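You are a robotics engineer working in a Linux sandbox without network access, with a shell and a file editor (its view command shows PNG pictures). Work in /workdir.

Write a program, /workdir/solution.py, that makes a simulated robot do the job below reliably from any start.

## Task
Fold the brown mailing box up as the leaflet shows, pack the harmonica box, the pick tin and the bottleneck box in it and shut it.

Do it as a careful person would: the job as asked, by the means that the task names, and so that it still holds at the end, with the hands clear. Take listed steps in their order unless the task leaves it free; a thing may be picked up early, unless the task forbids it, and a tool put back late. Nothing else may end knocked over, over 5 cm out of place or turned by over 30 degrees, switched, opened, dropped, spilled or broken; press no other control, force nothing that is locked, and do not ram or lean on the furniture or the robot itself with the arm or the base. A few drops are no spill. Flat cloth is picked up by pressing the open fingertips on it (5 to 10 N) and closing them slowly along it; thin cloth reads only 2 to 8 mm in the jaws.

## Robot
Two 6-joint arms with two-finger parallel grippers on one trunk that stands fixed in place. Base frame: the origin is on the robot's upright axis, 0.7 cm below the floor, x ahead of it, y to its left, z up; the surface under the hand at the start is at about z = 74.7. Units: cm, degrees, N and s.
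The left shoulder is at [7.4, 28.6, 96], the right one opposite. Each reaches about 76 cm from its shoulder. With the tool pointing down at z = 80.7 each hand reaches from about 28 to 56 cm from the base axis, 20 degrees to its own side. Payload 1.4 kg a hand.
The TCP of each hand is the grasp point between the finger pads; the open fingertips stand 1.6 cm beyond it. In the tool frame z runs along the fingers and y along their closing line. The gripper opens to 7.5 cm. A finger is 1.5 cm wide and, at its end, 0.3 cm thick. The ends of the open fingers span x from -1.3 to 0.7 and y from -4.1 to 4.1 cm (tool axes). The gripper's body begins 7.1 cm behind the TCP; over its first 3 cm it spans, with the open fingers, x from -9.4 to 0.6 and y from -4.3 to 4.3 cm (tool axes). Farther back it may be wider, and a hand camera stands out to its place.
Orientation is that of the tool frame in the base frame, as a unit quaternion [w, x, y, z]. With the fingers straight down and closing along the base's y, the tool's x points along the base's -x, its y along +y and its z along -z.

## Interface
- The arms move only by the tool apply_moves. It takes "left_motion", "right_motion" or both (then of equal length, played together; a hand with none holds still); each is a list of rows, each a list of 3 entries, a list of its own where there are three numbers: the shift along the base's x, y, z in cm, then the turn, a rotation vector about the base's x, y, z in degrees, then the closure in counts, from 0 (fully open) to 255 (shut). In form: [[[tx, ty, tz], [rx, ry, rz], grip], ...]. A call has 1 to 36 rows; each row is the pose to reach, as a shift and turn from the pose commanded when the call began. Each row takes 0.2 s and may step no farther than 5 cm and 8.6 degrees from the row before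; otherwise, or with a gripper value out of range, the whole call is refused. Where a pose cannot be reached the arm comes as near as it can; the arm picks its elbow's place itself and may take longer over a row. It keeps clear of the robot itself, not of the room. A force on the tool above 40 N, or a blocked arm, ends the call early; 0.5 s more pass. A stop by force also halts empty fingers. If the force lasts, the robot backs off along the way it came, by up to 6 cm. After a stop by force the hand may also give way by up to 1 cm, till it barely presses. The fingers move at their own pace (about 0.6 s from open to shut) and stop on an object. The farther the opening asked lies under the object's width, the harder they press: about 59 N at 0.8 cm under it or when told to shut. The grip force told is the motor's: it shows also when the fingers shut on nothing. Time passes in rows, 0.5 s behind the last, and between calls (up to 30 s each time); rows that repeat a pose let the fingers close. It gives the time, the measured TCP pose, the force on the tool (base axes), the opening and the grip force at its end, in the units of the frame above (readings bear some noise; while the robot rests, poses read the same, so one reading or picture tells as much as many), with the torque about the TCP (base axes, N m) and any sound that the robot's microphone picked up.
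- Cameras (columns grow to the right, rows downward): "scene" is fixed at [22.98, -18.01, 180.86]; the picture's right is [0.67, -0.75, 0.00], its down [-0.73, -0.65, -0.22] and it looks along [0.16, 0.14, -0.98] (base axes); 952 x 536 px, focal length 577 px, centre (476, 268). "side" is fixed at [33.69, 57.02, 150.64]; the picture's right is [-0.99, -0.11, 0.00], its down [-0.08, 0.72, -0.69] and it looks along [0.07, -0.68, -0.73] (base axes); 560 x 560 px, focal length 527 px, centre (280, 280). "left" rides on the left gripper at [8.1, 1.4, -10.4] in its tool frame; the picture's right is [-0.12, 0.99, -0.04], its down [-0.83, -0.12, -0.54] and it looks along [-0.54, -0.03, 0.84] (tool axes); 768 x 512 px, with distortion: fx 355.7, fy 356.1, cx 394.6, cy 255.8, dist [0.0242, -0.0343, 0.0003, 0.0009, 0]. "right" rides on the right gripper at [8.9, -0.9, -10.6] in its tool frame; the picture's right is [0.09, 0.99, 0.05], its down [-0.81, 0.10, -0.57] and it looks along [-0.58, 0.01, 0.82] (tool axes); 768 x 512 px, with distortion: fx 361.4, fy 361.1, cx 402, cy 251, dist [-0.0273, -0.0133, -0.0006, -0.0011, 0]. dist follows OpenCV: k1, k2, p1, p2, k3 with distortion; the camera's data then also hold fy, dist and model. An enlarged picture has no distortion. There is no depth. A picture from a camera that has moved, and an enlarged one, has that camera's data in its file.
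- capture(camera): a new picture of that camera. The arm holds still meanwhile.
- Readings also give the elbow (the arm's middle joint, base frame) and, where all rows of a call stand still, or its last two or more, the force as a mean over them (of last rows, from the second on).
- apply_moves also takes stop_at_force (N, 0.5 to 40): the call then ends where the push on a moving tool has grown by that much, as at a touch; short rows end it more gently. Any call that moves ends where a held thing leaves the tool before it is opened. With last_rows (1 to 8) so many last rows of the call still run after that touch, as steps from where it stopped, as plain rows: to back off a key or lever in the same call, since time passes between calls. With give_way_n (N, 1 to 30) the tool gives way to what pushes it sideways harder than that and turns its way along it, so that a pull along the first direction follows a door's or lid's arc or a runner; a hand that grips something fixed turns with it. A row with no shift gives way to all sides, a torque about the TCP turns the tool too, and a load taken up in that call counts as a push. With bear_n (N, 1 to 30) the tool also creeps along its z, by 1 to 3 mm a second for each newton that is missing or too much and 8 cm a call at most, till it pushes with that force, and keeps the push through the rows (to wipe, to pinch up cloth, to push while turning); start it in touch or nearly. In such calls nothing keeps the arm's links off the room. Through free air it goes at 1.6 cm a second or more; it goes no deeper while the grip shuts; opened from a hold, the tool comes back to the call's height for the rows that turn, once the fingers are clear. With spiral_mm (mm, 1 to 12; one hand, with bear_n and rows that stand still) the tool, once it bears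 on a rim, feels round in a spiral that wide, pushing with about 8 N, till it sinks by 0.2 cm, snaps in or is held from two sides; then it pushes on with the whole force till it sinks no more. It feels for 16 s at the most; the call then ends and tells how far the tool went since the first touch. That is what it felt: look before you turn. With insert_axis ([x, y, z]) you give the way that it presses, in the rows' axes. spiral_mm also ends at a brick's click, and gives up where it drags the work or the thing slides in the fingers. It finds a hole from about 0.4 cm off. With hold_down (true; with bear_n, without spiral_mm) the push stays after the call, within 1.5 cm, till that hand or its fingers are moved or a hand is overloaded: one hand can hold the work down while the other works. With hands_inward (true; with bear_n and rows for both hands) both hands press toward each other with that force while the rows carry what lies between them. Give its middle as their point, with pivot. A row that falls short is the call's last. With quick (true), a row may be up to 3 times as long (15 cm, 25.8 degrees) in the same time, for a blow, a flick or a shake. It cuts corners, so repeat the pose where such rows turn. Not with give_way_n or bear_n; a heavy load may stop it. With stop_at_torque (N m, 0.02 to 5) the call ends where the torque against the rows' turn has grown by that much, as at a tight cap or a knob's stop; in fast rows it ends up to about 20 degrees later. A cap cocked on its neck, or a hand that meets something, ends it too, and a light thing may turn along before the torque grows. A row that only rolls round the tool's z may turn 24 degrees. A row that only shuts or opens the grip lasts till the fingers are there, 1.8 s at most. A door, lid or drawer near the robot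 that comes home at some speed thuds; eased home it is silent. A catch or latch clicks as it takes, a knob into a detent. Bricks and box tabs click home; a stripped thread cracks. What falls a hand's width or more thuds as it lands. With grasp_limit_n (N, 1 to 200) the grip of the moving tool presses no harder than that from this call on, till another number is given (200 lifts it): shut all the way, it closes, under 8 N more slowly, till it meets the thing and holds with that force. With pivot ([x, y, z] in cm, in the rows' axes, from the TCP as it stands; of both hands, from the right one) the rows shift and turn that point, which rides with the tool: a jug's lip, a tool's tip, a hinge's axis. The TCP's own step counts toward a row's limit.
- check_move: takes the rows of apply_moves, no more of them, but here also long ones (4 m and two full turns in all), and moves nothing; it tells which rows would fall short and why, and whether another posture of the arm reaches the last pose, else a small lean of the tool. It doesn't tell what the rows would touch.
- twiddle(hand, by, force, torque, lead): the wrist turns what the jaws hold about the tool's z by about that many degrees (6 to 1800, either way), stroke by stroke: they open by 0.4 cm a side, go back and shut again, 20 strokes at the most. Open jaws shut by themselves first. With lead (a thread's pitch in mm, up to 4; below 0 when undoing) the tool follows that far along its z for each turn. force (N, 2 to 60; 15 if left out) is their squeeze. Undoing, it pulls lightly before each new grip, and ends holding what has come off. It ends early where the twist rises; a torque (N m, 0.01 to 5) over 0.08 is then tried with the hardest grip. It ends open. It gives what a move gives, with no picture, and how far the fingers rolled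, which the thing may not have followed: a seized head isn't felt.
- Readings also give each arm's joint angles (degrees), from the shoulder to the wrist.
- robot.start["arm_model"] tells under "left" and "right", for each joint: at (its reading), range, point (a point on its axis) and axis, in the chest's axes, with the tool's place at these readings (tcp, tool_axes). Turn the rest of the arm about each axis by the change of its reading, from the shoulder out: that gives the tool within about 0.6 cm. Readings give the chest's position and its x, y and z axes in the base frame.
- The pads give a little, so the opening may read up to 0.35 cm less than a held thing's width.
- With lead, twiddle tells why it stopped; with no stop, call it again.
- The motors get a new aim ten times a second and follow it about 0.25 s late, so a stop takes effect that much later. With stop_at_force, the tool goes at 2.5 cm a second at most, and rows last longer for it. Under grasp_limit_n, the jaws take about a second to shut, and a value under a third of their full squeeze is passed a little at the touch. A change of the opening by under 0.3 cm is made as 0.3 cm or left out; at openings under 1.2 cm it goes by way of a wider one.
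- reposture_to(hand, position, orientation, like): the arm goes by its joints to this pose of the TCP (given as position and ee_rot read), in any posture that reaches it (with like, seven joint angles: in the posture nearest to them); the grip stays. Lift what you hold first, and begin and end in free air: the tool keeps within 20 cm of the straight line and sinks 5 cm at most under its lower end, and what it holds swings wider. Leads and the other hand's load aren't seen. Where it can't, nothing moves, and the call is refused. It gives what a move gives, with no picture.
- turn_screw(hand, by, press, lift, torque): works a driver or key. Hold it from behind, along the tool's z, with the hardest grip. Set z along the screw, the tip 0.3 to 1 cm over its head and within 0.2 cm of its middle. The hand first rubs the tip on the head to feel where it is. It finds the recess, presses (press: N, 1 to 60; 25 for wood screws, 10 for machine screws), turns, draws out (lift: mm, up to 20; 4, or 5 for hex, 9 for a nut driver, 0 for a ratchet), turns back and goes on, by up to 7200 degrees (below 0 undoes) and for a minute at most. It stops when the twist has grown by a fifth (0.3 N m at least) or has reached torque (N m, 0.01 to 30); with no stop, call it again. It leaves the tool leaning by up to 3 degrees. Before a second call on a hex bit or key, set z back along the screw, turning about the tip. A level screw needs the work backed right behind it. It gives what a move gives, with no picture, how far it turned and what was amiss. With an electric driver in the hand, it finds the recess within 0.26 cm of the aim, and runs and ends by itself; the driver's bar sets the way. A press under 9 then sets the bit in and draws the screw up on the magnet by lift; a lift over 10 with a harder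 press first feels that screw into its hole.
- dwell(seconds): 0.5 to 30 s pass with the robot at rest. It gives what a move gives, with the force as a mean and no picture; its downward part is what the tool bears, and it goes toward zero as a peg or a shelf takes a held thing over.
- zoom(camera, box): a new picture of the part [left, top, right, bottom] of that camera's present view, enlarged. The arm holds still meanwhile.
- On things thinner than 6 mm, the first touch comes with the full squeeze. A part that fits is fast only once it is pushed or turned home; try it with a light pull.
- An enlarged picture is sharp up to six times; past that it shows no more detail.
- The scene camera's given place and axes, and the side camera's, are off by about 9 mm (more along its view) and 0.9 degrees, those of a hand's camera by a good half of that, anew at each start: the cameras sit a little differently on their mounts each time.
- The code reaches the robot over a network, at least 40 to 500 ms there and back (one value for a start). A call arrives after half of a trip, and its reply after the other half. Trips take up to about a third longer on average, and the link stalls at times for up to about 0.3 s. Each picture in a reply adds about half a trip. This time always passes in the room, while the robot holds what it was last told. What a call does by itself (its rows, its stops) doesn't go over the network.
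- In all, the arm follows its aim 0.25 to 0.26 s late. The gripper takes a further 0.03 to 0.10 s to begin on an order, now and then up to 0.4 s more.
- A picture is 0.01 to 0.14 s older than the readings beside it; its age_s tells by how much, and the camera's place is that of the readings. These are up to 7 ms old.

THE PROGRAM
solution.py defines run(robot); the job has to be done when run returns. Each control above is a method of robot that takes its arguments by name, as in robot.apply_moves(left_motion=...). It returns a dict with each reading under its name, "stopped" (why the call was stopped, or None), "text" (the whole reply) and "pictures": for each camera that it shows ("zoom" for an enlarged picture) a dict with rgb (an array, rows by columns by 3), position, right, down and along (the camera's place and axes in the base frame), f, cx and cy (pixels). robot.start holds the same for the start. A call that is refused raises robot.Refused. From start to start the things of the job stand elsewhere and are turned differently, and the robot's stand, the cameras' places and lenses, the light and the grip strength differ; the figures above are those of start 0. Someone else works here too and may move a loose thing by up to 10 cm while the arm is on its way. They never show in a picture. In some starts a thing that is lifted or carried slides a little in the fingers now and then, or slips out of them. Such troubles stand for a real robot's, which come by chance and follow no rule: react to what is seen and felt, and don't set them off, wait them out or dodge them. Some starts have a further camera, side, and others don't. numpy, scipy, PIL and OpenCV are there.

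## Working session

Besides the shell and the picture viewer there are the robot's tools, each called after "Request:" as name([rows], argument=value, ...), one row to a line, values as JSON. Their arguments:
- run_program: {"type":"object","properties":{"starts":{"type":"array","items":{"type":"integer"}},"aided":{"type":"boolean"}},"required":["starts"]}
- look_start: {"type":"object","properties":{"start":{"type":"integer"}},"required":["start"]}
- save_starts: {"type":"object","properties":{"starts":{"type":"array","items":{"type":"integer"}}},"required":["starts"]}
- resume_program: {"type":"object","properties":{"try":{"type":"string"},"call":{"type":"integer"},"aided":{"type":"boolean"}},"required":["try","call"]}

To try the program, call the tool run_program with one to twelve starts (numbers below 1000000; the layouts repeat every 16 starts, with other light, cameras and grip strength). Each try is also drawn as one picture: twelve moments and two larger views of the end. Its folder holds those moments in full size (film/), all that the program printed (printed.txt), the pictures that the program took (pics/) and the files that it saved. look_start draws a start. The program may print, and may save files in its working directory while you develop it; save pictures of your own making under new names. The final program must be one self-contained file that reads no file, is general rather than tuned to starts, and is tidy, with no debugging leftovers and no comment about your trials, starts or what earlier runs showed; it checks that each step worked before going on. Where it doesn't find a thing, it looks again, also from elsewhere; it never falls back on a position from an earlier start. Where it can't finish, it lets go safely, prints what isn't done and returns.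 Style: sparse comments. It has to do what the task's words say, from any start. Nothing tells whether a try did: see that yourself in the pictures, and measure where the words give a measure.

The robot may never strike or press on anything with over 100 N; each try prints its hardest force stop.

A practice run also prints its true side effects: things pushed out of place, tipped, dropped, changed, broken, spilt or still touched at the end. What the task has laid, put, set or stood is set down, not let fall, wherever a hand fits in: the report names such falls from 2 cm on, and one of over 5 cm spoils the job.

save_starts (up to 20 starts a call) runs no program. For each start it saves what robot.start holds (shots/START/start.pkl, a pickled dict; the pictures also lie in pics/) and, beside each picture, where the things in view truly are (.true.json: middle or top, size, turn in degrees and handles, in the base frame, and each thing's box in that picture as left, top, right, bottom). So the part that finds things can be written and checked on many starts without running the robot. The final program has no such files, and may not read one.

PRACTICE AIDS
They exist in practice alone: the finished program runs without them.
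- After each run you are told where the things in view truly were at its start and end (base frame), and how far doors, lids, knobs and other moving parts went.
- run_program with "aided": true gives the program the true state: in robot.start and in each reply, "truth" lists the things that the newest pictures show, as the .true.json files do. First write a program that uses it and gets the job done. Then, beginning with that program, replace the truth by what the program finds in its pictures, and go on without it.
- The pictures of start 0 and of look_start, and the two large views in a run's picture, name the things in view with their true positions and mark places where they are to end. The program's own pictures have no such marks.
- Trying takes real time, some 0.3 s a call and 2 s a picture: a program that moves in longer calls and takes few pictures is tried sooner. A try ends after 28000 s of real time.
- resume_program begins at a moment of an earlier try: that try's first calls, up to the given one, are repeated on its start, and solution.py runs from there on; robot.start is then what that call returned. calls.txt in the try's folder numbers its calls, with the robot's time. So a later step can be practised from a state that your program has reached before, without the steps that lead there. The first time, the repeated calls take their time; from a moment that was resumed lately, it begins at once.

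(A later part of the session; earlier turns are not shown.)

```bash
cd /workdir && cat src/arm.py src/rig.py
```

```text
# ---------------------------------------------------------------- the arms
# A hand's place is always that of the middle between its fingertips.

TIP = V(-0.25, 0, 1.6)
WRIST = V(-4.4, 0, -16.67) - TIP
UPPER_ARM, FOREARM, WRIST_LINK, ELBOW_KINK = 26.4, 25.23, 7.4, 13.76
FULL_OPENING = 7.5
JOINT_STIFFNESS = V(80, 80, 80, 10, 10, 10)
NO_PUSH = np.zeros(6)


def force(f, lever=(0, 0, 0)):
    return np.r_[f, np.cross(lever, f)]


def nudged(T, shift):
    return pose(T[:3, 3] + shift[3:], from_rotvec(shift[:3]) @ T[:3, :3])


def between(T, goal):
    return np.r_[rotvec((goal @ inv(T))[:3, :3]), (goal - T)[:3, 3]]


def hand_pose(side, q):
    q = np.moveaxis(q, -1, 0)[..., None]
    out, n = EX * cosd(q[0]) + EY * sind(q[0]), EY * cosd(q[0]) - EX * sind(q[0])
    upper, fore, d = (out * sind(a) + EZ * cosd(a) for a in (q[1], q[1] + q[2] - ELBOW_KINK, q[1] + q[2] + q[3]))
    z, x0 = d * cosd(q[4]) - n * sind(q[4]), np.cross(n, d)
    x = x0 * cosd(q[5]) + np.cross(z, x0) * sind(q[5])
    R = np.stack([x, np.cross(z, x), z], -1)
    return pose(V(6, 30 * side, 96) + 2 * out + UPPER_ARM * upper + FOREARM * fore + WRIST_LINK * d - R @ WRIST, R)


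class Posture:
    """The joints of an arm whose hand has the pose `T`, which may be a stack of poses."""

    def __init__(self, side, T):
        root, (tip, R) = V(6, 30 * side, 96), split(T)
        wrist, z = tip + R @ WRIST, R[..., 2]
        out = unit((wrist - root) * [1, 1, 0])
        n = np.cross(EZ, out)
        d = unit(z - n * dot(z, n)[..., None])
        shoulder, knuckle = root + 2 * out, wrist - WRIST_LINK * d
        r, h = dot(knuckle - shoulder, out), (knuckle - shoulder)[..., 2]
        self.stretch = np.hypot(r, h)
        c = np.clip((self.stretch ** 2 - UPPER_ARM ** 2 - FOREARM ** 2) / (2 * UPPER_ARM * FOREARM), -1, 1)
        q2 = atand(r, h) - atand(FOREARM * np.sqrt(1 - c * c), UPPER_ARM + FOREARM * c)
        q3 = np.degrees(np.arccos(c)) + ELBOW_KINK
        q4 = wrap(atand(dot(d, out), d[..., 2]) - q2 - q3)
        q5 = -np.degrees(np.arcsin(dot(z, n)))
        x0 = np.cross(n, d)
        q6 = atand(dot(np.cross(x0, R[..., 0]), z), dot(x0, R[..., 0]))
        self.q = np.stack([atand(out[..., 1], out[..., 0]), q2, q3, q4, q5, q6], -1)
        elbow = shoulder + UPPER_ARM * (out * sind(q2)[..., None] + EZ * cosd(q2)[..., None])
        self.side, self.T, self.tip, self.R, self.down = side, T, tip, R, d
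        self.points, self.axes = [root, shoulder, elbow, knuckle, wrist, wrist], [EZ, n, n, n, x0, z]

    def margin(self, zeros=0):
        """Degrees left to the nearest end of a joint."""
        q = np.abs(self.q - zeros)
        return np.min([(50.6 - self.stretch) * 5, 170 - q[..., 2], 87 - q[..., 3], 84 - q[..., 4], 117 - q[..., 5]], 0)

    def links(self):
        """The arm above the hand as (end, end, radius)."""
        _, shoulder, elbow, knuckle, wrist, _ = self.points
        return [(shoulder, elbow, 4.5), (elbow, knuckle, 4.0), (knuckle, wrist, 3.8), (wrist, wrist - 7 * self.axes[4], 3.4)]

    def joint_effects(self):
        return np.array([np.r_[a, np.radians(np.cross(a, self.tip - p))] for a, p in zip(self.axes, self.points)]).T

    def torques(self, push):
        """The joints' torques for a push, given as force (N) and moment (N cm) about the fingertips."""
        return np.stack([dot(a, np.cross(self.tip - p, push[:3]) + push[3:]) for a, p in zip(self.axes, self.points)], -1) / 100

    def pushing(self, push):
        """The pose to ask for so that the soft joints give that push at this one."""
        return hand_pose(self.side, self.q + np.degrees(self.torques(push) / JOINT_STIFFNESS))

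    def error_terms(self, push=NO_PUSH):
        """How the hand's true place depends on the joints' zeros, their sag, their play and the arm's seat."""
        _, shoulder, elbow, knuckle, wrist, _ = self.points
        masses = [(1.3, (shoulder + elbow) / 2), (0.9, (elbow + knuckle) / 2),
                  (0.45, knuckle + 5 * self.down - 5 * self.axes[4]), (0.35, wrist + 3 * self.axes[5]),
                  (0.7, self.tip + self.R @ V(-3.95, 0, -9.1))]
        load = V(0, *[0.098 * sum(m * (c - self.points[j]) for m, c in masses[j - 1:]) @ np.cross(self.axes[j], EZ)
                      for j in range(1, 6)]) - self.torques(push)
        J = self.joint_effects()
        return np.hstack([J, (J * load)[:, 1:5], (J * np.tanh(load / V(1, 1, 1, 0.1, 0.05, 1)))[:, 3:5], np.eye(6)])


ARM_ERROR = np.r_[np.zeros(6), 0.03, 0.04, 0.25, 0.25, 0.22, 0.05, np.zeros(6)]
ARM_DOUBT = np.r_[0.6, 0.8, 0.6, 2.0, 1.8, 1.8, 0.03, 0.04, 0.1, 0.1, 0.08, 0.05, [0.15] * 3, [0.15] * 3]
JOINT_SCATTER = V(0.14, 0.04, 0.07, 0.12, 0.12, 0.25)


def block(xs, ys, zs):
    return list(itertools.product(xs, ys, zs))


def hand_pieces(opening, camera):
    """The hand as convex pieces, in tool axes from the fingertips: four of the fingers, then body and camera."""
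    pieces = []
    for s in (1, -1):
        def ys(thickness):
            return s * opening / 2, s * (opening / 2 + thickness)
        middle = block((-5.0, 0.75), ys(1.5), [-4.9])
        pieces += [block((-0.55, 0.55), ys(0.25), [0]) + middle,
                   middle + block([-9.15], ys(2.2), [-6.3]) + block((-9.15, 0.85), ys(2.5), [-8.2])]
    wide = max(4.3, opening / 2 + 2.5)
    pieces += [block((-9.15, 0.85), (-wide, wide), (-8.0, -10.8)), block((-9.0, -1.2), (-3, 3), (-10.8, -16)),
               np.array(block((-1.5, 1.5), (-1.3, 1.3), (-1.6, 1.4))) + camera + V(0.5, 0, -0.6),
               np.array(block((-9.5, 0), (-0.7, 0.7), (-1.2, 0))) + camera]
    return [np.array(p, float) for p in pieces]


def hand_balls(opening, camera):
    """The hand as balls (x, y, z, radius), which are the more generous the farther they are from the fingertips."""
    balls = []
    for depth in (0.25, 0.9, 1.6, 2.4, 3.3, 4.4, 5.7, 7.2):
        r = np.interp(depth, [0, 4.9, 8.2], [0.13, 0.75, 1.25])
        xs = np.linspace(np.interp(depth, [0, 4.9, 6.3], [-0.55, -5.0, -9.15]) + r, 0.65 - r, 3 + (depth > 5))
        balls += [(*c, r) for c in block(xs, (-opening / 2 - r, opening / 2 + r), [-depth])]
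    wide = max(4.3, opening / 2 + 2.5) - 1.5
    balls += [(*c, 1.6) for c in block((-7.7, -4.2, -0.7), np.linspace(-wide, wide, 4), [-9.4])]
    balls += [(-5, 0, -13, 3.7), (*(camera + V(0.5, 0, -0.7)), 1.9)] + [(*(camera - V(x, 0, 0.6)), 0.9) for x in (2.5, 5)]
    balls = np.array(balls)
    balls[:, 3] += 0.06 * norm(balls[:, :3] * [1, 0, 1], axis=1)
    return balls


class Arm:
    def __init__(self, name, start):
        self.name, self.side = name, 1 if name == 'left' else -1
        self.error = ARM_ERROR
        self.read(start)
        self.wanted = self.sent = self.reading
        self.wanted_opening, self.push, self.astray = self.opening, NO_PUSH, False
        self.camera = (inv(self.reading) @ V(*start['pictures'][name]['position'], 1))[:3]

    def read(self, reply):
        w, x, y, z = reply[self.name + '_ee_rot']
        self.reading = pose(reply[self.name + '_position'], Rotation.from_quat([x, y, z, w]).as_matrix()) @ pose(TIP)
        self.force = V(*reply.get(self.name + '_mean force', reply[self.name + '_contact_force']))
        self.opening = reply[self.name + '_grip_width']

    def shift(self, T, push):
        return Posture(self.side, T).error_terms(push) @ self.error

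    def truly(self, T):
        return nudged(T, self.shift(T, self.push))

    def as_read(self, T, push):
        return nudged(T, -self.shift(nudged(T, -self.shift(T, push)), push))

    @property
    def pose(self):
        return self.truly(self.reading)

    @property
    def tip(self):
        return self.pose[:3, 3]

    @property
    def aim(self):
        return self.truly(self.wanted)

    def bulk(self, posture):
        """The whole arm as a few large balls: their middles and radii."""
        hand = np.array([(0, 0, -1, 1.5), (-2, 0, -5, 3.5), (-4, 0, -10, 5), (*self.camera, 2)])
        links = [(a + (b - a) * u, r) for (a, b, r), n in zip(posture.links(), (3, 5, 1, 2)) for u in np.linspace(1, 0, n, False)]
        middles = np.concatenate([moved(posture.T, hand[:, :3]), np.stack([c for c, _ in links], -2)], -2)
        return middles, np.r_[hand[:, 3], [r for _, r in links]]

    def ease(self, T):
        """How well poses keep from the joints' ends, the robot's shelf and its shoulders: 1 is ample, 0 is not at all."""
        posture = Posture(self.side, T)
        hand = moved(T, np.array([(-1.9, 0, -2.7), (-3.8, 0, -7.2), self.camera]))
        P = np.concatenate([hand, np.stack(posture.points[3:5], -2)], -2)
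        shelf = norm(np.maximum(np.abs(P - V(0, 0, 81.7)) - V(14, 41, 0.8), 0), axis=-1)
        seats = norm(np.maximum(np.abs(np.abs(P) - V(6, 30, 91.4)) - V(0, 0, 6.4), 0), axis=-1) - 3.5
        body = (np.minimum(shelf, seats) - V(8.4, 10.5, 5.8, 9, 7)).min(-1)
        return np.minimum((posture.margin(self.error[:6]) - 2) / 10, body / 3)


# ---------------------------------------------------------------- the robot

def find_fingertip(view, tip, R, y):
    """The picture point of the fingertip's corner that is expected at `y` along the closing line, or None."""
    centre = view.project(tip + R @ V(0.55, y, 0))
    up = unit(centre - view.project(tip + R @ V(0.6, y + 0.05 * np.sign(y), -1)))
    right, k, step = V(-up[1], up[0]), view.f[0] / np.linalg.norm(tip - view.p), 0.02
    a, b = np.arange(-1.8, 1.8, step), np.arange(1.8, -3, -step)
    red = view.sample(view.rgb, centre + k * (a[None, :, None] * right + b[:, None, None] * up)).max(2)
    dark = cv2.threshold(red, 0, 1, cv2.THRESH_BINARY_INV + cv2.THRESH_OTSU)[1]
    dark = cv2.morphologyEx(dark, cv2.MORPH_OPEN, np.ones((11, 7), np.uint8))
    count, labels, stats, _ = cv2.connectedComponentsWithStats(dark)
    if count < 2:
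        return None
    i = 1 + np.argmax(stats[1:, cv2.CC_STAT_AREA])
    finger, top = labels == i, stats[i, cv2.CC_STAT_TOP]
    if not 3 < top < len(b) - 55 or finger[top + 10].sum() * step > 0.75 or finger[top + 50].sum() * step > 1.6:
        return None
    return centre + k * ((a[0] + np.flatnonzero(finger[top + 4]).mean() * step) * right + (b[top] + step / 2) * up)


class Rig:
    def __init__(self, robot):
        self.robot = robot
        self.left, self.right = self.arms = [Arm(name, robot.start) for name in ('left', 'right')]
        self.fixed = {name: View(pic) for name, pic in robot.start['pictures'].items() if name in ('scene', 'side')}
        self.belief = Belief()
        for arm in self.arms:
            arm.error = self.belief.x[self.belief.part[arm.name + ' arm']]

    @property
    def box(self):
        return self.belief.box

    def other(self, arm):
        return self.right if arm is self.left else self.left

    def call(self, control, **arguments):
        reply = getattr(self.robot, control)(**arguments)
        if 'left_position' in reply:
            for arm in self.arms:
                arm.read(reply)
        return reply

    def move(self, arm, path, step=3.0, turn=7.0, rest=0, **options):
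        """Takes a hand through waypoints (pose, opening, push); what is left out or None stays."""
        now, rows = (arm.aim, arm.wanted_opening, arm.push), []
        for waypoint in path:
            goal = [old if new is None else new for new, old in itertools.zip_longest(waypoint, now)]
            shift = between(now[0], goal[0])
            asked = between(*(Posture(arm.side, T).pushing(push) for T, _, push in (now, goal)))
            count = int(max(norm(shift[3:]) / step, norm(shift[:3]) / turn, norm(asked[3:]) / 4.4, norm(asked[:3]) / 8,
                            norm((goal[2] - now[2])[:3]) / 4, 0.1) + 0.99)
            for u in np.arange(1, count + 1) / count:
                push = now[2] + (goal[2] - now[2]) * u
                rows.append((arm.as_read(nudged(now[0], shift * u), push), goal[1], push))
            now = goal
        rows += rows[-1:] * rest
        return all(self.play(arm, rows[i:i + 36], options) for i in range(0, len(rows), 36))

    def play(self, arm, rows, options):
        poses = [Posture(arm.side, T).pushing(push) for T, _, push in rows]
        motion = [[((T - arm.sent) @ V(*-TIP, 1))[:3].tolist(), rotvec((T @ inv(arm.sent))[:3, :3]).tolist(),
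                   int(np.clip(round(255 * (1 - row[1] / FULL_OPENING)), 0, 255))] for T, row in zip(poses, rows)]
        reply = self.call('apply_moves', **{arm.name + '_motion': motion}, **options)
        short = re.search(r'row (\d+):.*?short by ([\d.]+) cm and ([\d.]+)', reply['text'])
        before, last = arm.sent, int(short.group(1)) - 1 if short else -1
        (arm.wanted, arm.wanted_opening, arm.push), arm.sent = rows[last], poses[last]
        if reply['stopped']:
            arm.wanted, arm.sent, arm.push = arm.reading, arm.reading, NO_PUSH
        elif short:
            back = between(poses[last], ([before] + poses)[last])
            back *= min(1, (float(short.group(2)) + float(short.group(3)) / 5) / (norm(back[3:]) + norm(back[:3]) / 5 + 0.01))
            arm.wanted, arm.sent = nudged(arm.wanted, back), nudged(arm.sent, back)
        arm.astray |= bool(short or reply['stopped'])
        return not (short or reply['stopped'])

    def go(self, arm, T=None, opening=None, push=None, **options):
        return self.move(arm, [(T, opening, push)], **options)

    def regain(self, arm):
        """After a stop the commanded pose is only roughly known; in free air this sets it anew."""
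        if arm.astray:
            p, R = split(arm.sent @ pose(-TIP))
            try:
                self.call('reposture_to', hand=arm.name, position=p.tolist(), orientation=np.roll(Rotation.from_matrix(R).as_quat(), 1).tolist())
                arm.astray = False
            except self.robot.Refused as e:
                self.log('regain refused',e)

    def home_in(self, arm, T, within=0.15, tries=2):
        """Makes up for the joints' friction till the hand is where it should be."""
        for _ in range(tries):
            miss = T[:3, 3] - arm.tip
            if norm(miss) > within:
                self.go(arm, pose(miss * min(1, 1.5 / norm(miss))) @ arm.aim)

    def view(self, camera, centre=None, size=None):
        """A new picture, enlarged to `size` cm around `centre` if that is given, placed by the present estimate."""
        arm = {'left': self.left, 'right': self.right}.get(camera)
        if centre is None:
            view = View(self.call('capture', camera=camera)['pictures'][camera])
        else:
            whole = self.view(camera) if arm else self.fixed[camera]
            if not arm:
                whole.place(self.belief.x[self.belief.part[camera]].copy())
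            half = min(whole.f[0] * size / 2 / np.linalg.norm(centre - whole.p), whole.h / 2 - 1)
            middle = np.clip(whole.project(centre), half, V(whole.w, whole.h) - half)
            part = [int(v) for v in (*(middle - half), *(middle + half))]
            view = View(self.call('zoom', camera=camera, box=part)['pictures']['zoom'])
        return self.placed(view, camera)

    def placed(self, view, camera):
        arm = {'left': self.left, 'right': self.right}.get(camera)
        part = self.belief.part
        view.terms = np.zeros((6, len(self.belief.x)))
        if arm:
            posture = Posture(arm.side, arm.reading)
            J = posture.joint_effects() * JOINT_SCATTER
            view.pivot, view.scatter = posture.tip, J @ J.T + np.diag(np.repeat([0.1, 0.04], 3) ** 2)
            view.terms[:, part[camera + ' arm']] = posture.error_terms(arm.push)
            view.terms[:, part[camera]] = np.kron(np.eye(2), posture.R)
        else:
            view.terms[:, part[camera]] = np.eye(6)
            view.scatter = np.diag(np.repeat([0.015, 0.03], 3) ** 2)
        view.place(view.terms @ self.belief.x)
        for each in self.arms:
            T = each.pose
            for piece in hand_pieces(each.opening, each.camera)[:6 if each is arm else None]:
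                view.hide(moved(T, piece), 0.25 if each is arm else 0.6)
            for a, b, radius in Posture(each.side, T).links() if each is not arm else []:
                view.hide(np.linspace(a, b, 6), radius + 0.5)
        return view

    def look(self, camera, guesses=(), centre=None, size=None):
        self.last_view = self.view(camera, centre, size)
        return self.belief.absorb(self.last_view, guesses)

    def sight_fingers(self, arm):
        """Learns from the fingertips in a hand's picture how its camera sits on the hand."""
        view = self.view(arm.name, arm.tip, 10)
        view.place(np.zeros(6))
        ys = [0.0] if arm.opening < 0.3 else [s * (arm.opening / 2 + 0.12) for s in (1, -1)]
        tip, R = split(arm.reading)
        found = [find_fingertip(view, tip, R, y) for y in ys]
        if any(uv is None for uv in found):
            return False
        corners = moved(arm.reading, np.array([(0.55, y, 0) for y in ys]))
        expected = view.project(corners)
        A = np.zeros((expected.size, len(self.belief.x)))
        for j, nudge in enumerate(np.kron(np.eye(2), R).T):
            view.place(0.05 * nudge)
            A[:, self.belief.part[arm.name].start + j] = (view.project(corners) - expected).ravel() / 0.05
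        self.belief.measure(A, (np.array(found) - expected).ravel(), 0.003 * view.f[0])
        return True
```

```bash
cd /workdir && cat src/plan.py
```

```text
# ---------------------------------------------------------------- planning

TIP_BALLS, FINGER_BALLS = 12, 52
HOLD = force(-12 * EZ)
Stage = collections.namedtuple('Stage', 'T opening angles floor press', defaults=({}, np.eye(4), 0))


def lean(degrees):
    return turned(-EX, degrees)


def spot(out, up, inward=0.0):
    """A hand's frame beside a crease, with the jaws across it and leaning `inward`."""
    return shifted(0, out, -up) @ lean(inward)


def on_flap(angle, radius):
    """The frame of a hand that holds a flap by its faces, `radius` from the crease."""
    return lean(angle - 90) @ shifted(z=-radius)


def grips(places, tilts, cost):
    """Ways to set the hand in a frame: along its x, tilted about the closing line, either way round."""
    ways = list(itertools.product(places, tilts, (0, 180)))
    return (np.array([shifted(x) @ turned(EY, tilt) @ turned(EZ, flip) for x, tilt, flip in ways]),
            np.array([cost(x, tilt) for x, tilt, _ in ways]))


def pokes():
    """Ways to point shut fingers at a spot from above."""
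    tilts = [(0, 0)] + list(itertools.product((20, 38), range(0, 360, 45)))
    Rs = np.array([rot(EZ, way) @ rot(EX, tilt) @ rot(EZ, roll) @ DOWN for tilt, way in tilts for roll in range(0, 360, 45)])
    return pose(R=Rs)


def gap(balls, others):
    (P, r), (Q, s) = balls, others
    Q, s = Q.reshape(-1, 3), np.broadcast_to(s, Q.shape[:-1]).ravel()
    return ((cdist(P.reshape(-1, 3), Q) - s).min(1).reshape(P.shape[:-1]) - r).min(-1)


def hand_at(arm, T, opening):
    balls = hand_balls(opening, arm.camera)
    return moved(T, balls[:, :3]), balls[:, 3]


def room(balls, box, floor=None, held=()):
    """How far balls are from the table and the box. In the blank's frame, if the floor's pose in it is given."""
    P, r = balls
    distances = box.distances(P, floor)
    for name in held:
        distances[name][..., :FINGER_BALLS] = np.inf
    least = np.min([*distances.values(), P[..., 2] - (box['z'] if floor is None else 0)], 0)
    return (least - r)[..., TIP_BALLS if held else 0:].min(-1)


class Stroke:
    """A hand's work on the box: its stages in the frame `base`, the grips to choose from and the panels it touches."""

    def __init__(self, base, stages, ways, held, back_off=4.0, helper=None):
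        self.base, self.stages, (self.grips, self.costs) = base, stages, ways
        self.held, self.back_off, self.helper = held, back_off, helper
        first = base @ stages[0].T @ self.grips @ shifted(z=-back_off)
        self.poses = np.stack([first] + [stage.floor @ base @ stage.T @ self.grips for stage in stages], 1)
        self.rooms = None

    def room(self, arm, box):
        if self.rooms is None:
            self.rooms = np.min([room(hand_at(arm, self.poses[:, i], stage.opening), box.but(stage.angles), stage.floor, self.held)
                                 for i, stage in enumerate(self.stages[:1] + self.stages)], 0)
        return 0.5 + self.rooms


class Planner(Rig):
    """Scores are in cm of clearance, or the like of it; 1 is ample and 0 is none."""

    def scores(self, arm, stroke, box):
        poses = box.T @ stroke.poses
        pressed = [arm.ease(Posture(arm.side, poses[:, i]).pushing(force(-stage.press * EZ)))
                   for i, stage in enumerate(stroke.stages, 1) if stage.press]
        return np.min([arm.ease(poses).min(1), np.minimum(stroke.room(arm, box), 1)] + pressed, 0)

    def bulk(self, arm, T=None):
        return arm.bulk(Posture(arm.side, arm.pose if T is None else T))

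    def way_cost(self, arm, T):
        return np.abs(Posture(arm.side, T).q - Posture(arm.side, arm.pose).q).max(-1) / 1000

    def choose(self, stroke, box):
        """The best (score, arm, grip, grip of the other hand that steadies the box)."""
        options = []
        for arm in self.arms:
            scores = self.scores(arm, stroke, box)
            costs = stroke.costs + self.way_cost(arm, box.T @ stroke.poses[:, 0])
            best = [i for i in np.argsort(costs - scores) if scores[i] > 0]
            if not stroke.helper:
                options += [(scores[i] - costs[i], scores[i], arm, stroke.grips[i], None) for i in best[:1]]
            elif best:
                holds, poses, hold_scores, hold_costs = self.holds(self.other(arm), stroke, box)
                helper, radii = self.bulk(self.other(arm), box.T @ poses)
                for i in best[::len(best) // 20 + 1]:
                    worker = self.bulk(arm, box.T @ stroke.poses[i])[0].reshape(poses.shape[1], -1, len(radii), 3)
                    apart = np.min([gap((helper[:, k], radii), (balls, radii)) for k, balls in enumerate(worker)], 0)
                    both = np.minimum(np.minimum(hold_scores, scores[i]), (apart - 1) / 4)
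                    j = np.argmax(both - hold_costs - (both <= 0))
                    options.append((both[j] - hold_costs[j] - costs[i], both[j], arm, stroke.grips[i], holds[j]))
        return max([o for o in options if o[1] > 0], key=lambda o: o[0], default=(0, 0, None, None, None))[1:]

    def holds(self, arm, stroke, box):
        """The ways in which `arm` can steady the box: grips, poses, scores and costs. By default shut fingers press on it."""
        if isinstance(stroke.helper, Stroke):
            ways = stroke.helper
            return ways.grips, ways.poses, self.scores(arm, ways, box), ways.costs + self.way_cost(arm, box.T @ ways.poses[:, 0])
        states = [box.but(stage.angles) for stage in stroke.stages[::-2]]
        points = block((-5.5, 0, 5.5), (-5.5, 0, 5.5), [0.3])
        for name, ys in (('lid', (17, 24)), ('inner', (-12, -17.5))):
            if all(abs(state[n]) < 4 for state in states for n in lineage(name)):
                points += block((-4.5, 4.5), ys, [0.3])
        poses = np.concatenate(np.array([pose(p) for p in points])[:, None] @ pokes())
        scores = np.minimum(arm.ease(Posture(arm.side, box.T @ poses).pushing(HOLD)), arm.ease(box.T @ poses @ shifted(z=-4)))
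        keep = np.argsort(-scores)[:max((scores > 0).sum(), 1)]
        poses, scores = poses[keep], np.minimum(scores[keep], 1)
        for state in states:
            scores = np.minimum(scores, room(hand_at(arm, poses, 0), state, np.eye(4), ['floor']) * 1.5)
        stays = np.abs(box.T @ poses - arm.aim).max((1, 2)) < 1
        stays &= self.way_cost(arm, box.T @ poses) < 0.008
        return poses, poses[:, None], scores, self.way_cost(arm, box.T @ poses) + 0.5 * (1 + poses[:, 2, 2]) + 0.2 * ~stays

    def route(self, arm, goal, opening, load=None):
        """Poses on a clear way to `goal`, or None. `load` is what the hand holds, as balls in its frame."""
        ends, box, rng = np.array([arm.aim, goal]), self.box, np.random.default_rng(0)
        q = Posture(arm.side, ends).q
        shares = np.r_[np.linspace(0, 1, 6, False), np.linspace(1, 2, 28, False), np.linspace(2, 3, 7)]
        blend = np.maximum(1 - np.abs(shares[:, None] - np.arange(4)), 0)
        for scatter, count in ((0, 1), (12, 6), (30, 12)):
            knots = []
            for height in (0, 7, 12, 18, 26, 34) * count:
                raised = [shifted(z=max(box['z'] + height - T[2, 3], 0)) @ T for T in ends]
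                vias = Posture(arm.side, np.array(raised)).q + rng.normal(size=(2, 6)) * scatter * V(1, 0.5, 0.5, 1, 1, 2)
                knots.append([q[0], *np.clip(vias, [-140, -60, 40, -78, -76, -108], [140, 100, 160, 78, 76, 108]), q[1]])
            T = hand_pose(arm.side, blend @ np.array(knots))
            hand, bulk = hand_at(arm, T, max(opening, arm.opening)), self.bulk(arm, T)
            parts = [hand, (bulk[0][..., 4:, :], bulk[1][4:])] + ([(moved(T, load[0]), load[1])] if load else [])
            clear = np.min([np.minimum(room(part, box), self.clear_of_things(part)) for part in parts]
                           + [3 * arm.ease(T), gap(bulk, self.bulk(self.other(arm))) - 1.5], 0)
            turn = np.degrees(norm(np.diff(T[..., :3, :3], axis=1), axis=(2, 3)) / 1.414)
            rows = np.cumsum(np.maximum(norm(np.diff(T[..., :3, 3], axis=1), axis=2) / 3.8, turn / 7.2), 1)
            rows = np.pad(rows, ((0, 0), (1, 0)))
            needed = np.minimum(np.minimum(clear[:, :1] + 0.5 * rows, clear[:, -1:] + 0.5 * (rows[:, -1:] - rows)) - 0.4, 2.0)
            short = np.maximum(needed - clear, 0).max(1)
            i = np.argmin(rows[:, -1] + 30 * short)
            if short[i] < 0.1 + scatter / 35:
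                at = np.interp(steps(0, rows[i, -1], 1), rows[i], shares)[1:-1]
                return [*hand_pose(arm.side, np.maximum(1 - np.abs(at[:, None] - np.arange(4)), 0) @ knots[i]), goal]
        return None

    def travel(self, arm, goal, opening=None, load=None):
        opening = arm.wanted_opening if opening is None else opening
        self.let_up(arm)
        way = self.route(arm, goal, opening, load)
        if way is None or gap(self.bulk(arm, goal), self.bulk(self.other(arm))) < 2:
            self.park(self.other(arm))
            way = self.route(arm, goal, opening, load)
        if way is None or not self.move(arm, [(T, opening) for T in way], step=4.4, turn=8):
            raise Trouble('the %s hand found no clear way' % arm.name)
        self.regain(arm)

    def park(self, arm):
        self.let_up(arm)
        goal = pose((17, 54 * arm.side, 99), rot(EZ, 50 * arm.side) @ DOWN)
        if norm(goal - arm.aim) > 1:
            self.move(arm, [(T,) for T in self.route(arm, goal, arm.opening) or [arm.aim]], step=4.4, turn=8)

    def let_up(self, arm):
        """Takes a hand off the blank that it has been steadying."""
        if arm.push.any():
            self.move(arm, [(None, None, NO_PUSH), (arm.aim @ shifted(z=-4),)])

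    def steady(self, arm, hold):
        T = self.box.T @ hold
        if not (arm.push.any() and self.way_cost(arm, T) < 0.008 and norm(T - arm.aim) < 2):
            self.travel(arm, T @ shifted(z=-4), 0)
            self.move(arm, [(T @ shifted(z=-1),), (T,), (None, None, HOLD)], step=1.5)
```

```bash
cd /workdir && cat src/job.py
```

```text
# ---------------------------------------------------------------- folding

WALL, LID = PANELS['front'].reach, PANELS['lid'].reach
PRESS = 26


def kept(angle):
    """The angle that a crease springs back to."""
    return 0.59 * (angle - 13)


def flap_of(name, tilt):
    """A flap's length and panels, and the ways to set a hand across its crease."""
    panels = ['top', 'inner'] if name == 'top' else [name]
    reach, span = (5.53, 1.5) if name == 'top' else (PANELS[name].reach, 6 if 'side' in name else 4)
    return reach, panels, grips(steps(-span, span, 2), np.linspace(-tilt, tilt, 5), lambda x, t: abs(x) / 50 + abs(t) / tilt / 3)


def ear_grips(crease):
    up = np.sign(crease[2, 0])
    return grips([0.85 * up], up * np.arange(-135, -44, 15), lambda x, t: abs(abs(t) - 90) / 150)


def closing(angle):
    """The shut fingers behind the lid when it stands at this angle from the table."""
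    back = min(angle - 10, 90)
    tilt, bite = np.interp(angle, [20, 100, 180], [-45, -35, -28]), np.interp(angle, [50, 105, 180], [2, 5.5, 4.2])
    along = max(angle, 104 + tilt)
    out, up = WALL * heading(back) + LID * heading(angle) - bite * heading(along) + 0.1 * heading(angle - 90)
    return Stage(spot(out, up, tilt), 0, {'back': back, 'lid': angle - back})


WALL_GRIP = spot(-0.33, 3.4)
TUCK = [spot(2.6, 7.8, -30), spot(-0.2, 6.8, -30), spot(-2.3, 6.1, -30)]


class Work:
    """A hand set for a stroke."""

    def __init__(self, rig, stroke, arm, grip):
        self.rig, self.stroke, self.arm, self.grip = rig, stroke, arm, grip

    @property
    def base(self):
        return self.rig.box.T @ self.stroke.base

    def at(self, T):
        return self.base @ T @ self.grip

    @property
    def before(self):
        return self.at(self.stroke.stages[0].T) @ shifted(z=-self.stroke.back_off)

    @property
    def now(self):
        return inv(self.base) @ self.arm.pose @ inv(self.grip)

    def push(self, out, up, lever=(0, 0, 0)):
        R = self.base[:3, :3]
        return force(R @ V(0, out, -up), R @ lever)

    def arrive(self):
        self.rig.travel(self.arm, self.before, self.stroke.stages[0].opening)

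    def move(self, path, **options):
        return self.rig.move(self.arm, [(None if w[0] is None else self.at(w[0]), *w[1:]) for w in path], **options)

    def go(self, T=None, opening=None, push=None, **options):
        return self.move([(T, opening, push)], **options)

    def leave(self, opening):
        self.go(None, opening, NO_PUSH)
        self.rig.go(self.arm, self.arm.aim @ shifted(z=-self.stroke.back_off), step=2)


class Folder(Planner):
    def begin(self, stroke):
        """Brings a hand before its work, and the other to the box if the stroke needs that."""
        score, arm, grip, hold = self.choose(stroke, self.box)
        if arm is None:
            raise Trouble('no hand reaches')
        work = Work(self, stroke, arm, grip)
        work.arrive()
        if isinstance(stroke.helper, Stroke):
            work.helper = Work(self, stroke.helper, self.other(arm), hold)
            work.helper.arrive()
        elif stroke.helper:
            self.steady(self.other(arm), hold)
        else:
            self.park(self.other(arm))
        self.look(arm.name)
        self.home_in(arm, work.before)
        return work

    def review(self, arm, expected, slid=0.7, doubt=6):
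        """Looks what a stroke has done; it may also have left the creases as they were."""
        before = {name: self.box[name] for name in expected}
        self.belief.loosen(['x', 'y'], slid)
        self.belief.loosen(['yaw'], 3 * slid)
        for name, angle in expected.items():
            self.belief.expect(name, angle, max(doubt, abs(angle - before[name]) / 3))
        if self.box['tip'] > 5:
            self.belief.tie('tip', 'back')
        for camera in self.fixed:
            self.look(camera, [before, expected], self.box.at(0, 5, 2), 56)
        self.look(arm.name)

    def break_crease(self, name):
        """One fingertip pins the blank while the other catches the flap's edge, and the hand rolls over the first."""
        def rolled(angle, width):
            return spot(reach - width, 0.3, angle) @ shifted(y=width / 2 - angle / 120)
        reach, panels, ways = flap_of(name, 15)
        astride = Stage(spot(reach / 2 - 0.4, HALF_CARD, -3), reach + 2.2, press=PRESS)
        work = self.begin(Stroke(self.box.crease(name), [astride, Stage(rolled(32, 6), 6, {name: 38}, press=PRESS)],
                                 ways, panels, 1.6))
        work.move([(astride.T,), (None, None, work.push(0, -PRESS))], step=1)
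        work.go(shifted(y=0.2) @ astride.T, reach - 1, rest=1, grasp_limit_n=14)
        width = work.arm.opening
        here = shifted(*(work.now - rolled(0, width))[:2, 3])
        work.move([(here @ rolled(a, width), None, work.push(0, -PRESS, -lean(a)[:3, 1] * width / 2)) for a in steps(0, 34, 6)], rest=3)
        work.leave(FULL_OPENING)
        self.review(work.arm, {name: 12})

    def stand_up(self, name, angle):
        """Shuts the jaws on a slightly raised flap, which stands it up, and leans it on to `angle`."""
        reach, panels, ways = flap_of(name, 30)
        edge = reach * cosd(self.box[name])
        down = spot(edge + 0.7, 0, -3) @ shifted(y=-3.5)
        work = self.begin(Stroke(self.box.crease(name), [Stage(down, 7, press=8), Stage(on_flap(angle, 2.5), 0.3, {name: angle})],
                                 ways, panels, 3.5))
        work.move([(down, None, work.push(0, -4)), (spot(edge / 2, 0, -3), edge, work.push(0, -7))], step=1, grasp_limit_n=55)
        path = [(spot(np.interp(w, [0, 3], [0.5, 2.8]), np.interp(w, [0, 3], [1.6, 0])), w * (w > 1.2)) for w in steps(edge, 0, 0.45)]
        work.move(path)
        work.go(spot(0, 2.0), 0, work.push(0, -2), rest=4)
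        radius = -work.now[2, 3]
        path = [(on_flap(a, radius),) for a in steps(90, angle, 7)]
        work.move(path, rest=3)
        work.move(path[::-1])
        edge = reach * cosd(kept(angle))
        work.go(spot(edge / 2, radius), edge + 2.5)
        work.leave(edge + 2.5)
        self.review(work.arm, {name: kept(angle)}, 1.5)

    def overbend(self, name, angle):
        """One fingertip pins the blank while the other shuts and draws a raised flap far past upright."""
        def bending(a):
            tilt = min((a - start) * 0.8, 34)
            width = (pin * cosd(tilt) + reach * cosd(a - tilt) + HALF_CARD if a < 90 + tilt
                     else (pin * sind(a) + HALF_CARD * (1 + cosd(a))) / sind(a - tilt))
            return Stage(spot(-pin, HALF_CARD, tilt) @ shifted(y=width / 2), width, {name: a}, press=24)

        def pressing(stage):
            return stage.T, stage.opening, work.push(-3, -stage.press, -stage.T[:3, 1] * stage.opening / 2)
        reach, panels, ways = flap_of(name, 20)
        start, end = sum(self.box[n] for n in panels), min(angle, 145)
        pin = min(7.2 - reach * cosd(start), reach + 0.9, 3.6 if name == 'top' else 6)
        down = Stage(spot(reach * cosd(start) + 0.9, HALF_CARD) @ shifted(y=-3.75), FULL_OPENING)
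        work = self.begin(Stroke(self.box.crease(name), [down] + [bending(a) for a in steps(start, end, 40)], ways, panels, 6))
        work.move([(shifted(z=-0.5) @ down.T,), (spot(3.75 - pin, 0.6),)], step=1.5)
        path = [pressing(bending(a)) for a in steps(start, end, 8)]
        work.move(path, step=1, rest=5, grasp_limit_n=30)
        if angle > end:
            width = bending(end).opening
            work.go(spot(width / 2 - pin - 0.3, 0.5), None, work.push(0, -12, EY * width / 2), turn=6, rest=8)
            work.move([(None, None, NO_PUSH), (spot(-3, 4.5),), (spot(-1, 5.5),)], step=1.5)
        else:
            work.move(path[:len(path) // 4:-1], step=1)
            work.go(shifted(y=0.7) @ bending(start + 20).T, FULL_OPENING, NO_PUSH)
            work.leave(FULL_OPENING)
        self.review(work.arm, {name: kept(angle - 13 * (name == 'top'))})

    def take_wall(self, work):
        work.go(work.stroke.stages[0].T, step=1.5)
        work.go(on_flap(88, 1.8), 0, grasp_limit_n=55, rest=4)

    def wall_stage(self, name):
        edge = WALL * cosd(self.box[name])
        return Stage(spot(edge / 2, 1.6), abs(edge) + 3)

    def carry(self, goal):
        """Takes the box by a side wall and slides it to the pose `goal`."""
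        floor = inv(self.box.T) @ goal
        strokes = [Stroke(self.box.crease(side), [self.wall_stage(side), Stage(on_flap(88, 1.8), 4, {}, floor)],
                          grips(range(-6, 7, 3), range(-40, 41, 10), lambda x, t: abs(x) / 50 + abs(t) / 80), [side], 5)
                   for side in ('side+', 'side-') if self.box[side] > 38]
        work = self.begin(max(strokes, key=lambda s: self.choose(s, self.box)[0]))
        self.take_wall(work)
        target = goal @ work.stroke.base @ on_flap(88, 2.0) @ work.grip
        self.go(work.arm, target, step=1.5, turn=3)
        for key, value in zip(STATE, (*goal[:3, 3], self.box['yaw'] + rotvec(floor[:3, :3])[2])):
            self.belief.x[KEYS.index(key)] = value
        work.leave(5)
        self.review(work.arm, {}, 1.5)

    def fold_ear(self, name):
        start, base = self.box[name], self.box.crease(name)
        stages = [Stage(on_flap(a, 4.3), 3.5 if a == start else 0.3, {name: a}) for a in np.linspace(start, 136, 7)]
        work = self.begin(Stroke(base, stages, ear_grips(base), [name], 4, True))
        work.go(stages[0].T, step=1.5)
        work.go(None, 0, grasp_limit_n=20)
        work.move([(on_flap(a, 4.3),) for a in steps(start, 136, 7)], rest=5)
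        work.move([(on_flap(a, 4.3),) for a in steps(136, 77, 7)])
        work.leave(3)
        self.review(work.arm, {name: 77}, 0.3)

    def press_ear(self, name):
        """One finger leads the ear round while the other stays outside the wall, and the jaws press the two together."""
        def leading(a):
            inner = 3.8 * sind(a) - 0.5 * cosd(a)
            outer = min(inner, -1.6)
            return Stage(spot(3.8 * cosd(a), (inner + outer) / 2, -90), inner - outer, {name: max(a, start)})
        start, base = self.box[name], self.box.crease(name)
        first = start - 38
        shut = Stage(spot(-3.2, 0.2, -90), 0.7, {name: 170})
        work = self.begin(Stroke(base, [leading(a) for a in np.linspace(first, 135, 5)] + [shut],
                                 ear_grips(base), lineage(name), 4, True))
        work.go(leading(first).T, step=1.5)
        work.move([leading(a)[:2] for a in steps(first, 135, 12)])
        work.go(shut.T, 0, step=0.5, rest=7, grasp_limit_n=25)
        work.go(*leading(130)[:2])
        work.go(*leading(105)[:2])
        work.leave(None)
        self.review(work.arm, {name: kept(172)}, 0.3)

    def rock(self, name, tips):
        """Holds a side wall and tips the box over a crease to each of these angles; the table bends that crease."""
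        def stage(side, tip, held=on_flap(88, 1.8)):
            angles = {'tip': tip, name: max(abs(tip), box[name])}
            return Stage(inv(box.crease(side)) @ box.but(angles).crease(side) @ held, 0.3, angles)
        box = self.box
        legs = list(zip([box['tip']] + tips, tips))
        strokes = [Stroke(box.crease(side), [self.wall_stage(side)] + [stage(side, tip) for leg in legs for tip in steps(*leg, 25)],
                          grips(s * PANELS[name].hinge[1] * V(0.3, 0.55, 0.75), range(-54, 55, 9), lambda x, t: -abs(x) / 30), [side], 5.5)
                   for s, side in ((1, 'side+'), (-1, 'side-'))]
        work = self.begin(max(strokes, key=lambda s: self.choose(s, box)[0]))
        self.take_wall(work)
        held = on_flap(88, -work.now[2, 3])
        for leg in legs:
            work.move([(stage(work.stroke.held[0], tip, held).T, None, force(-min(abs(tip) / 4, 5) * EZ)) for tip in steps(*leg, 5)], rest=2)
        work.leave(4)
        self.belief.expect('tip', tips[-1], 0.01)
        bent = max(kept(max(np.abs(tips))), box[name])
        self.review(work.arm, {name: bent, 'tip': bent} if tips[-1] else {name: bent}, 1.5)

    def roll_front(self):
        """The back of a finger lifts the front wall and tips the inner wall over the ears; the jaws press it home."""
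        def lifting(front):
            edge = inv(base) @ box.but({'front': front}).frames(np.eye(4))['inner'] @ V(0, -19.8, 0, 1)
            tilt, bite = min((front + roll) / 2 - 55, 0), np.interp(front + roll, [50, 90], [2.0, 1.5])
            along = max(front + roll, 104 + tilt)
            return Stage(spot(edge[1] - bite * cosd(along) + 0.2, -edge[2] - bite * sind(along), tilt), 0, {'front': front})

        def corner(front):
            return V(WALL * cosd(front) - 0.3, WALL * sind(front) + 0.1)

        def rolling(angle, front=90):
            out, up = corner(front) + 3.8 * V(cosd(angle), sind(angle))
            opening = np.interp(angle, [95, 150, 185, 205], [0, 2.1, 2.1, 0.6]) - 3.8 * min(cosd(angle), 0)
            T = spot(out, up, np.interp(angle, [90, 150], [-10, 0])) @ shifted(y=opening / 2)
            return Stage(T, opening, dict(front=front, top=(angle - 85) / 2, inner=(angle - 85) / 2))

        def reached(front):
            tip = work.now @ V(0, -work.arm.opening / 2, 0, 1)
            return atand(*(V(tip[1], -tip[2]) - corner(front))[::-1]) % 360

        def roll_to(goal, front):
            strength, angle = 5, reached(front)
            for _ in range(16):
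                if angle < goal:
                    stage, way = rolling(angle + 14, front), np.interp(angle, [90, 155, 190, 230], [110, 180, 185, 200])
                    work.go(stage.T, stage.opening, work.push(-strength * sind(way), strength * cosd(way)), step=1.2)
                    strength, angle = np.clip(strength + (10 - reached(front) + angle) / 4, 4, 20), reached(front)
        box, base = self.box, self.box.crease('front')
        roll = box['top'] + box['inner']
        rise = [lifting(a) for a in steps(box['front'], 90 - roll / 20, 12)]
        start = Stage(shifted(y=1.4) @ rise[0].T, 0, rise[0].angles)
        shut = Stage(spot(-0.33, 0.6), 1, dict(front=90, top=90, inner=90))
        work = self.begin(Stroke(base, [start] + rise[1::2] + [rolling(a) for a in steps(100 + roll, 230, 25)] + [shut],
                                 grips((-1.5, 0, 1.5), range(-40, 41, 10), lambda x, t: abs(x) / 20 + abs(t) / 100),
                                 ['front', 'top', 'inner'], 4, True))
        work.go(start.T)
        work.move([(s.T, 0, work.push(-2 * sind(s.angles['front']), 2 * cosd(s.angles['front'] + roll))) for s in rise], step=1.2)
        roll_to(222, 86)
        work.go(spot(-0.9, 0.6), 2.4, work.push(0, -2))
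        work.go(shut.T, 0, rest=6, grasp_limit_n=45)
        work.go(None, 3, NO_PUSH)
        work.move([(spot(-0.4, 7.5),), (None, 0), (spot(-0.4, 5.4),), (None, None, work.push(0, -26))], step=1.5, rest=3)
        work.leave(0)
        self.review(work.arm, {n: 90 for n in ('front', 'top', 'inner', 'side+', 'side-', 'front ear+', 'front ear-')}, 0.5)

    def lift_lid(self, angle):
        """One hand takes the front wall, and a finger of the other pushes the lid up to this angle from the table."""
        box, start = self.box, self.box['back'] + self.box['lid']
        pushes = [closing(start)._replace(T=shifted(y=1.5) @ closing(start).T)] + [closing(a) for a in steps(start + 15, min(angle, 125), 18)]
        holds = [Stage(WALL_GRIP, 3, stage.angles) for stage in pushes]
        if angle > 100:
            pushes += [closing(a) for a in (128, 158, 168)]
            holds += [Stage(T, 0, stage.angles) for T, stage in zip((WALL_GRIP @ lean(-30), *TUCK[::2]), pushes[-3:])]
        helper = Stroke(box.crease('front'), holds, grips((-4, -2, 0, 2, 4), range(-40, 41, 10), lambda x, t: abs(x) / 50 + abs(t) / 100),
                        lineage('inner') + ['front ear+', 'front ear-', 'flap', 'lid'])
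        work = self.begin(Stroke(box.crease('back'), pushes, grips((-3, 0, 3), range(-40, 41, 10), lambda x, t: abs(x) / 30 + abs(t) / 100),
                                 ['lid', 'flap'], 1, helper))
        work.helper.move([(WALL_GRIP,), (None, 0, HOLD / 4)], step=1.5, rest=3, grasp_limit_n=30)
        work.move([(pushes[0].T,)] + [(closing(a).T,) for a in steps(start, angle, 5)], step=2)
        self.home_in(work.arm, work.at(closing(angle).T))
        return work

    def raise_back(self):
        work = self.lift_lid(100)
        work.move([(closing(a).T,) for a in [103] * 6 + [*steps(100, 38, 5)]], step=2)
        work.helper.leave(3)
        self.review(work.helper.arm, {'back': kept(90), 'lid': 2})

    def shut(self):
        """The wings go in by themselves; the flap, whose spring holds the lid, is tucked in by the second hand."""
        work = self.lift_lid(130)
        helper = work.helper
        helper.move([(None, 3.5, NO_PUSH), (WALL_GRIP @ lean(-30),), (spot(0.5, 6.8, -30),), (TUCK[0], 0)], step=1.5)
        work.move([(closing(a).T,) for a in steps(130, 160, 5)])
        self.home_in(work.arm, work.at(closing(160).T))
        helper.move([(T,) for T in TUCK], step=0.7)
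        work.move([(closing(a).T,) for a in steps(160, 172, 3)])
        helper.go(spot(3, 8, -30))
        work.move([(closing(a).T,) for a in steps(172, 180, 3)] + [(None, None, work.push(0, -10))], rest=6)
        work.go(None, None, NO_PUSH)
        work.go(shifted(z=-5) @ closing(180).T, step=1)
        self.review(work.arm, {'back': 90, 'lid': 90, 'flap': 88}, 1.5)
```

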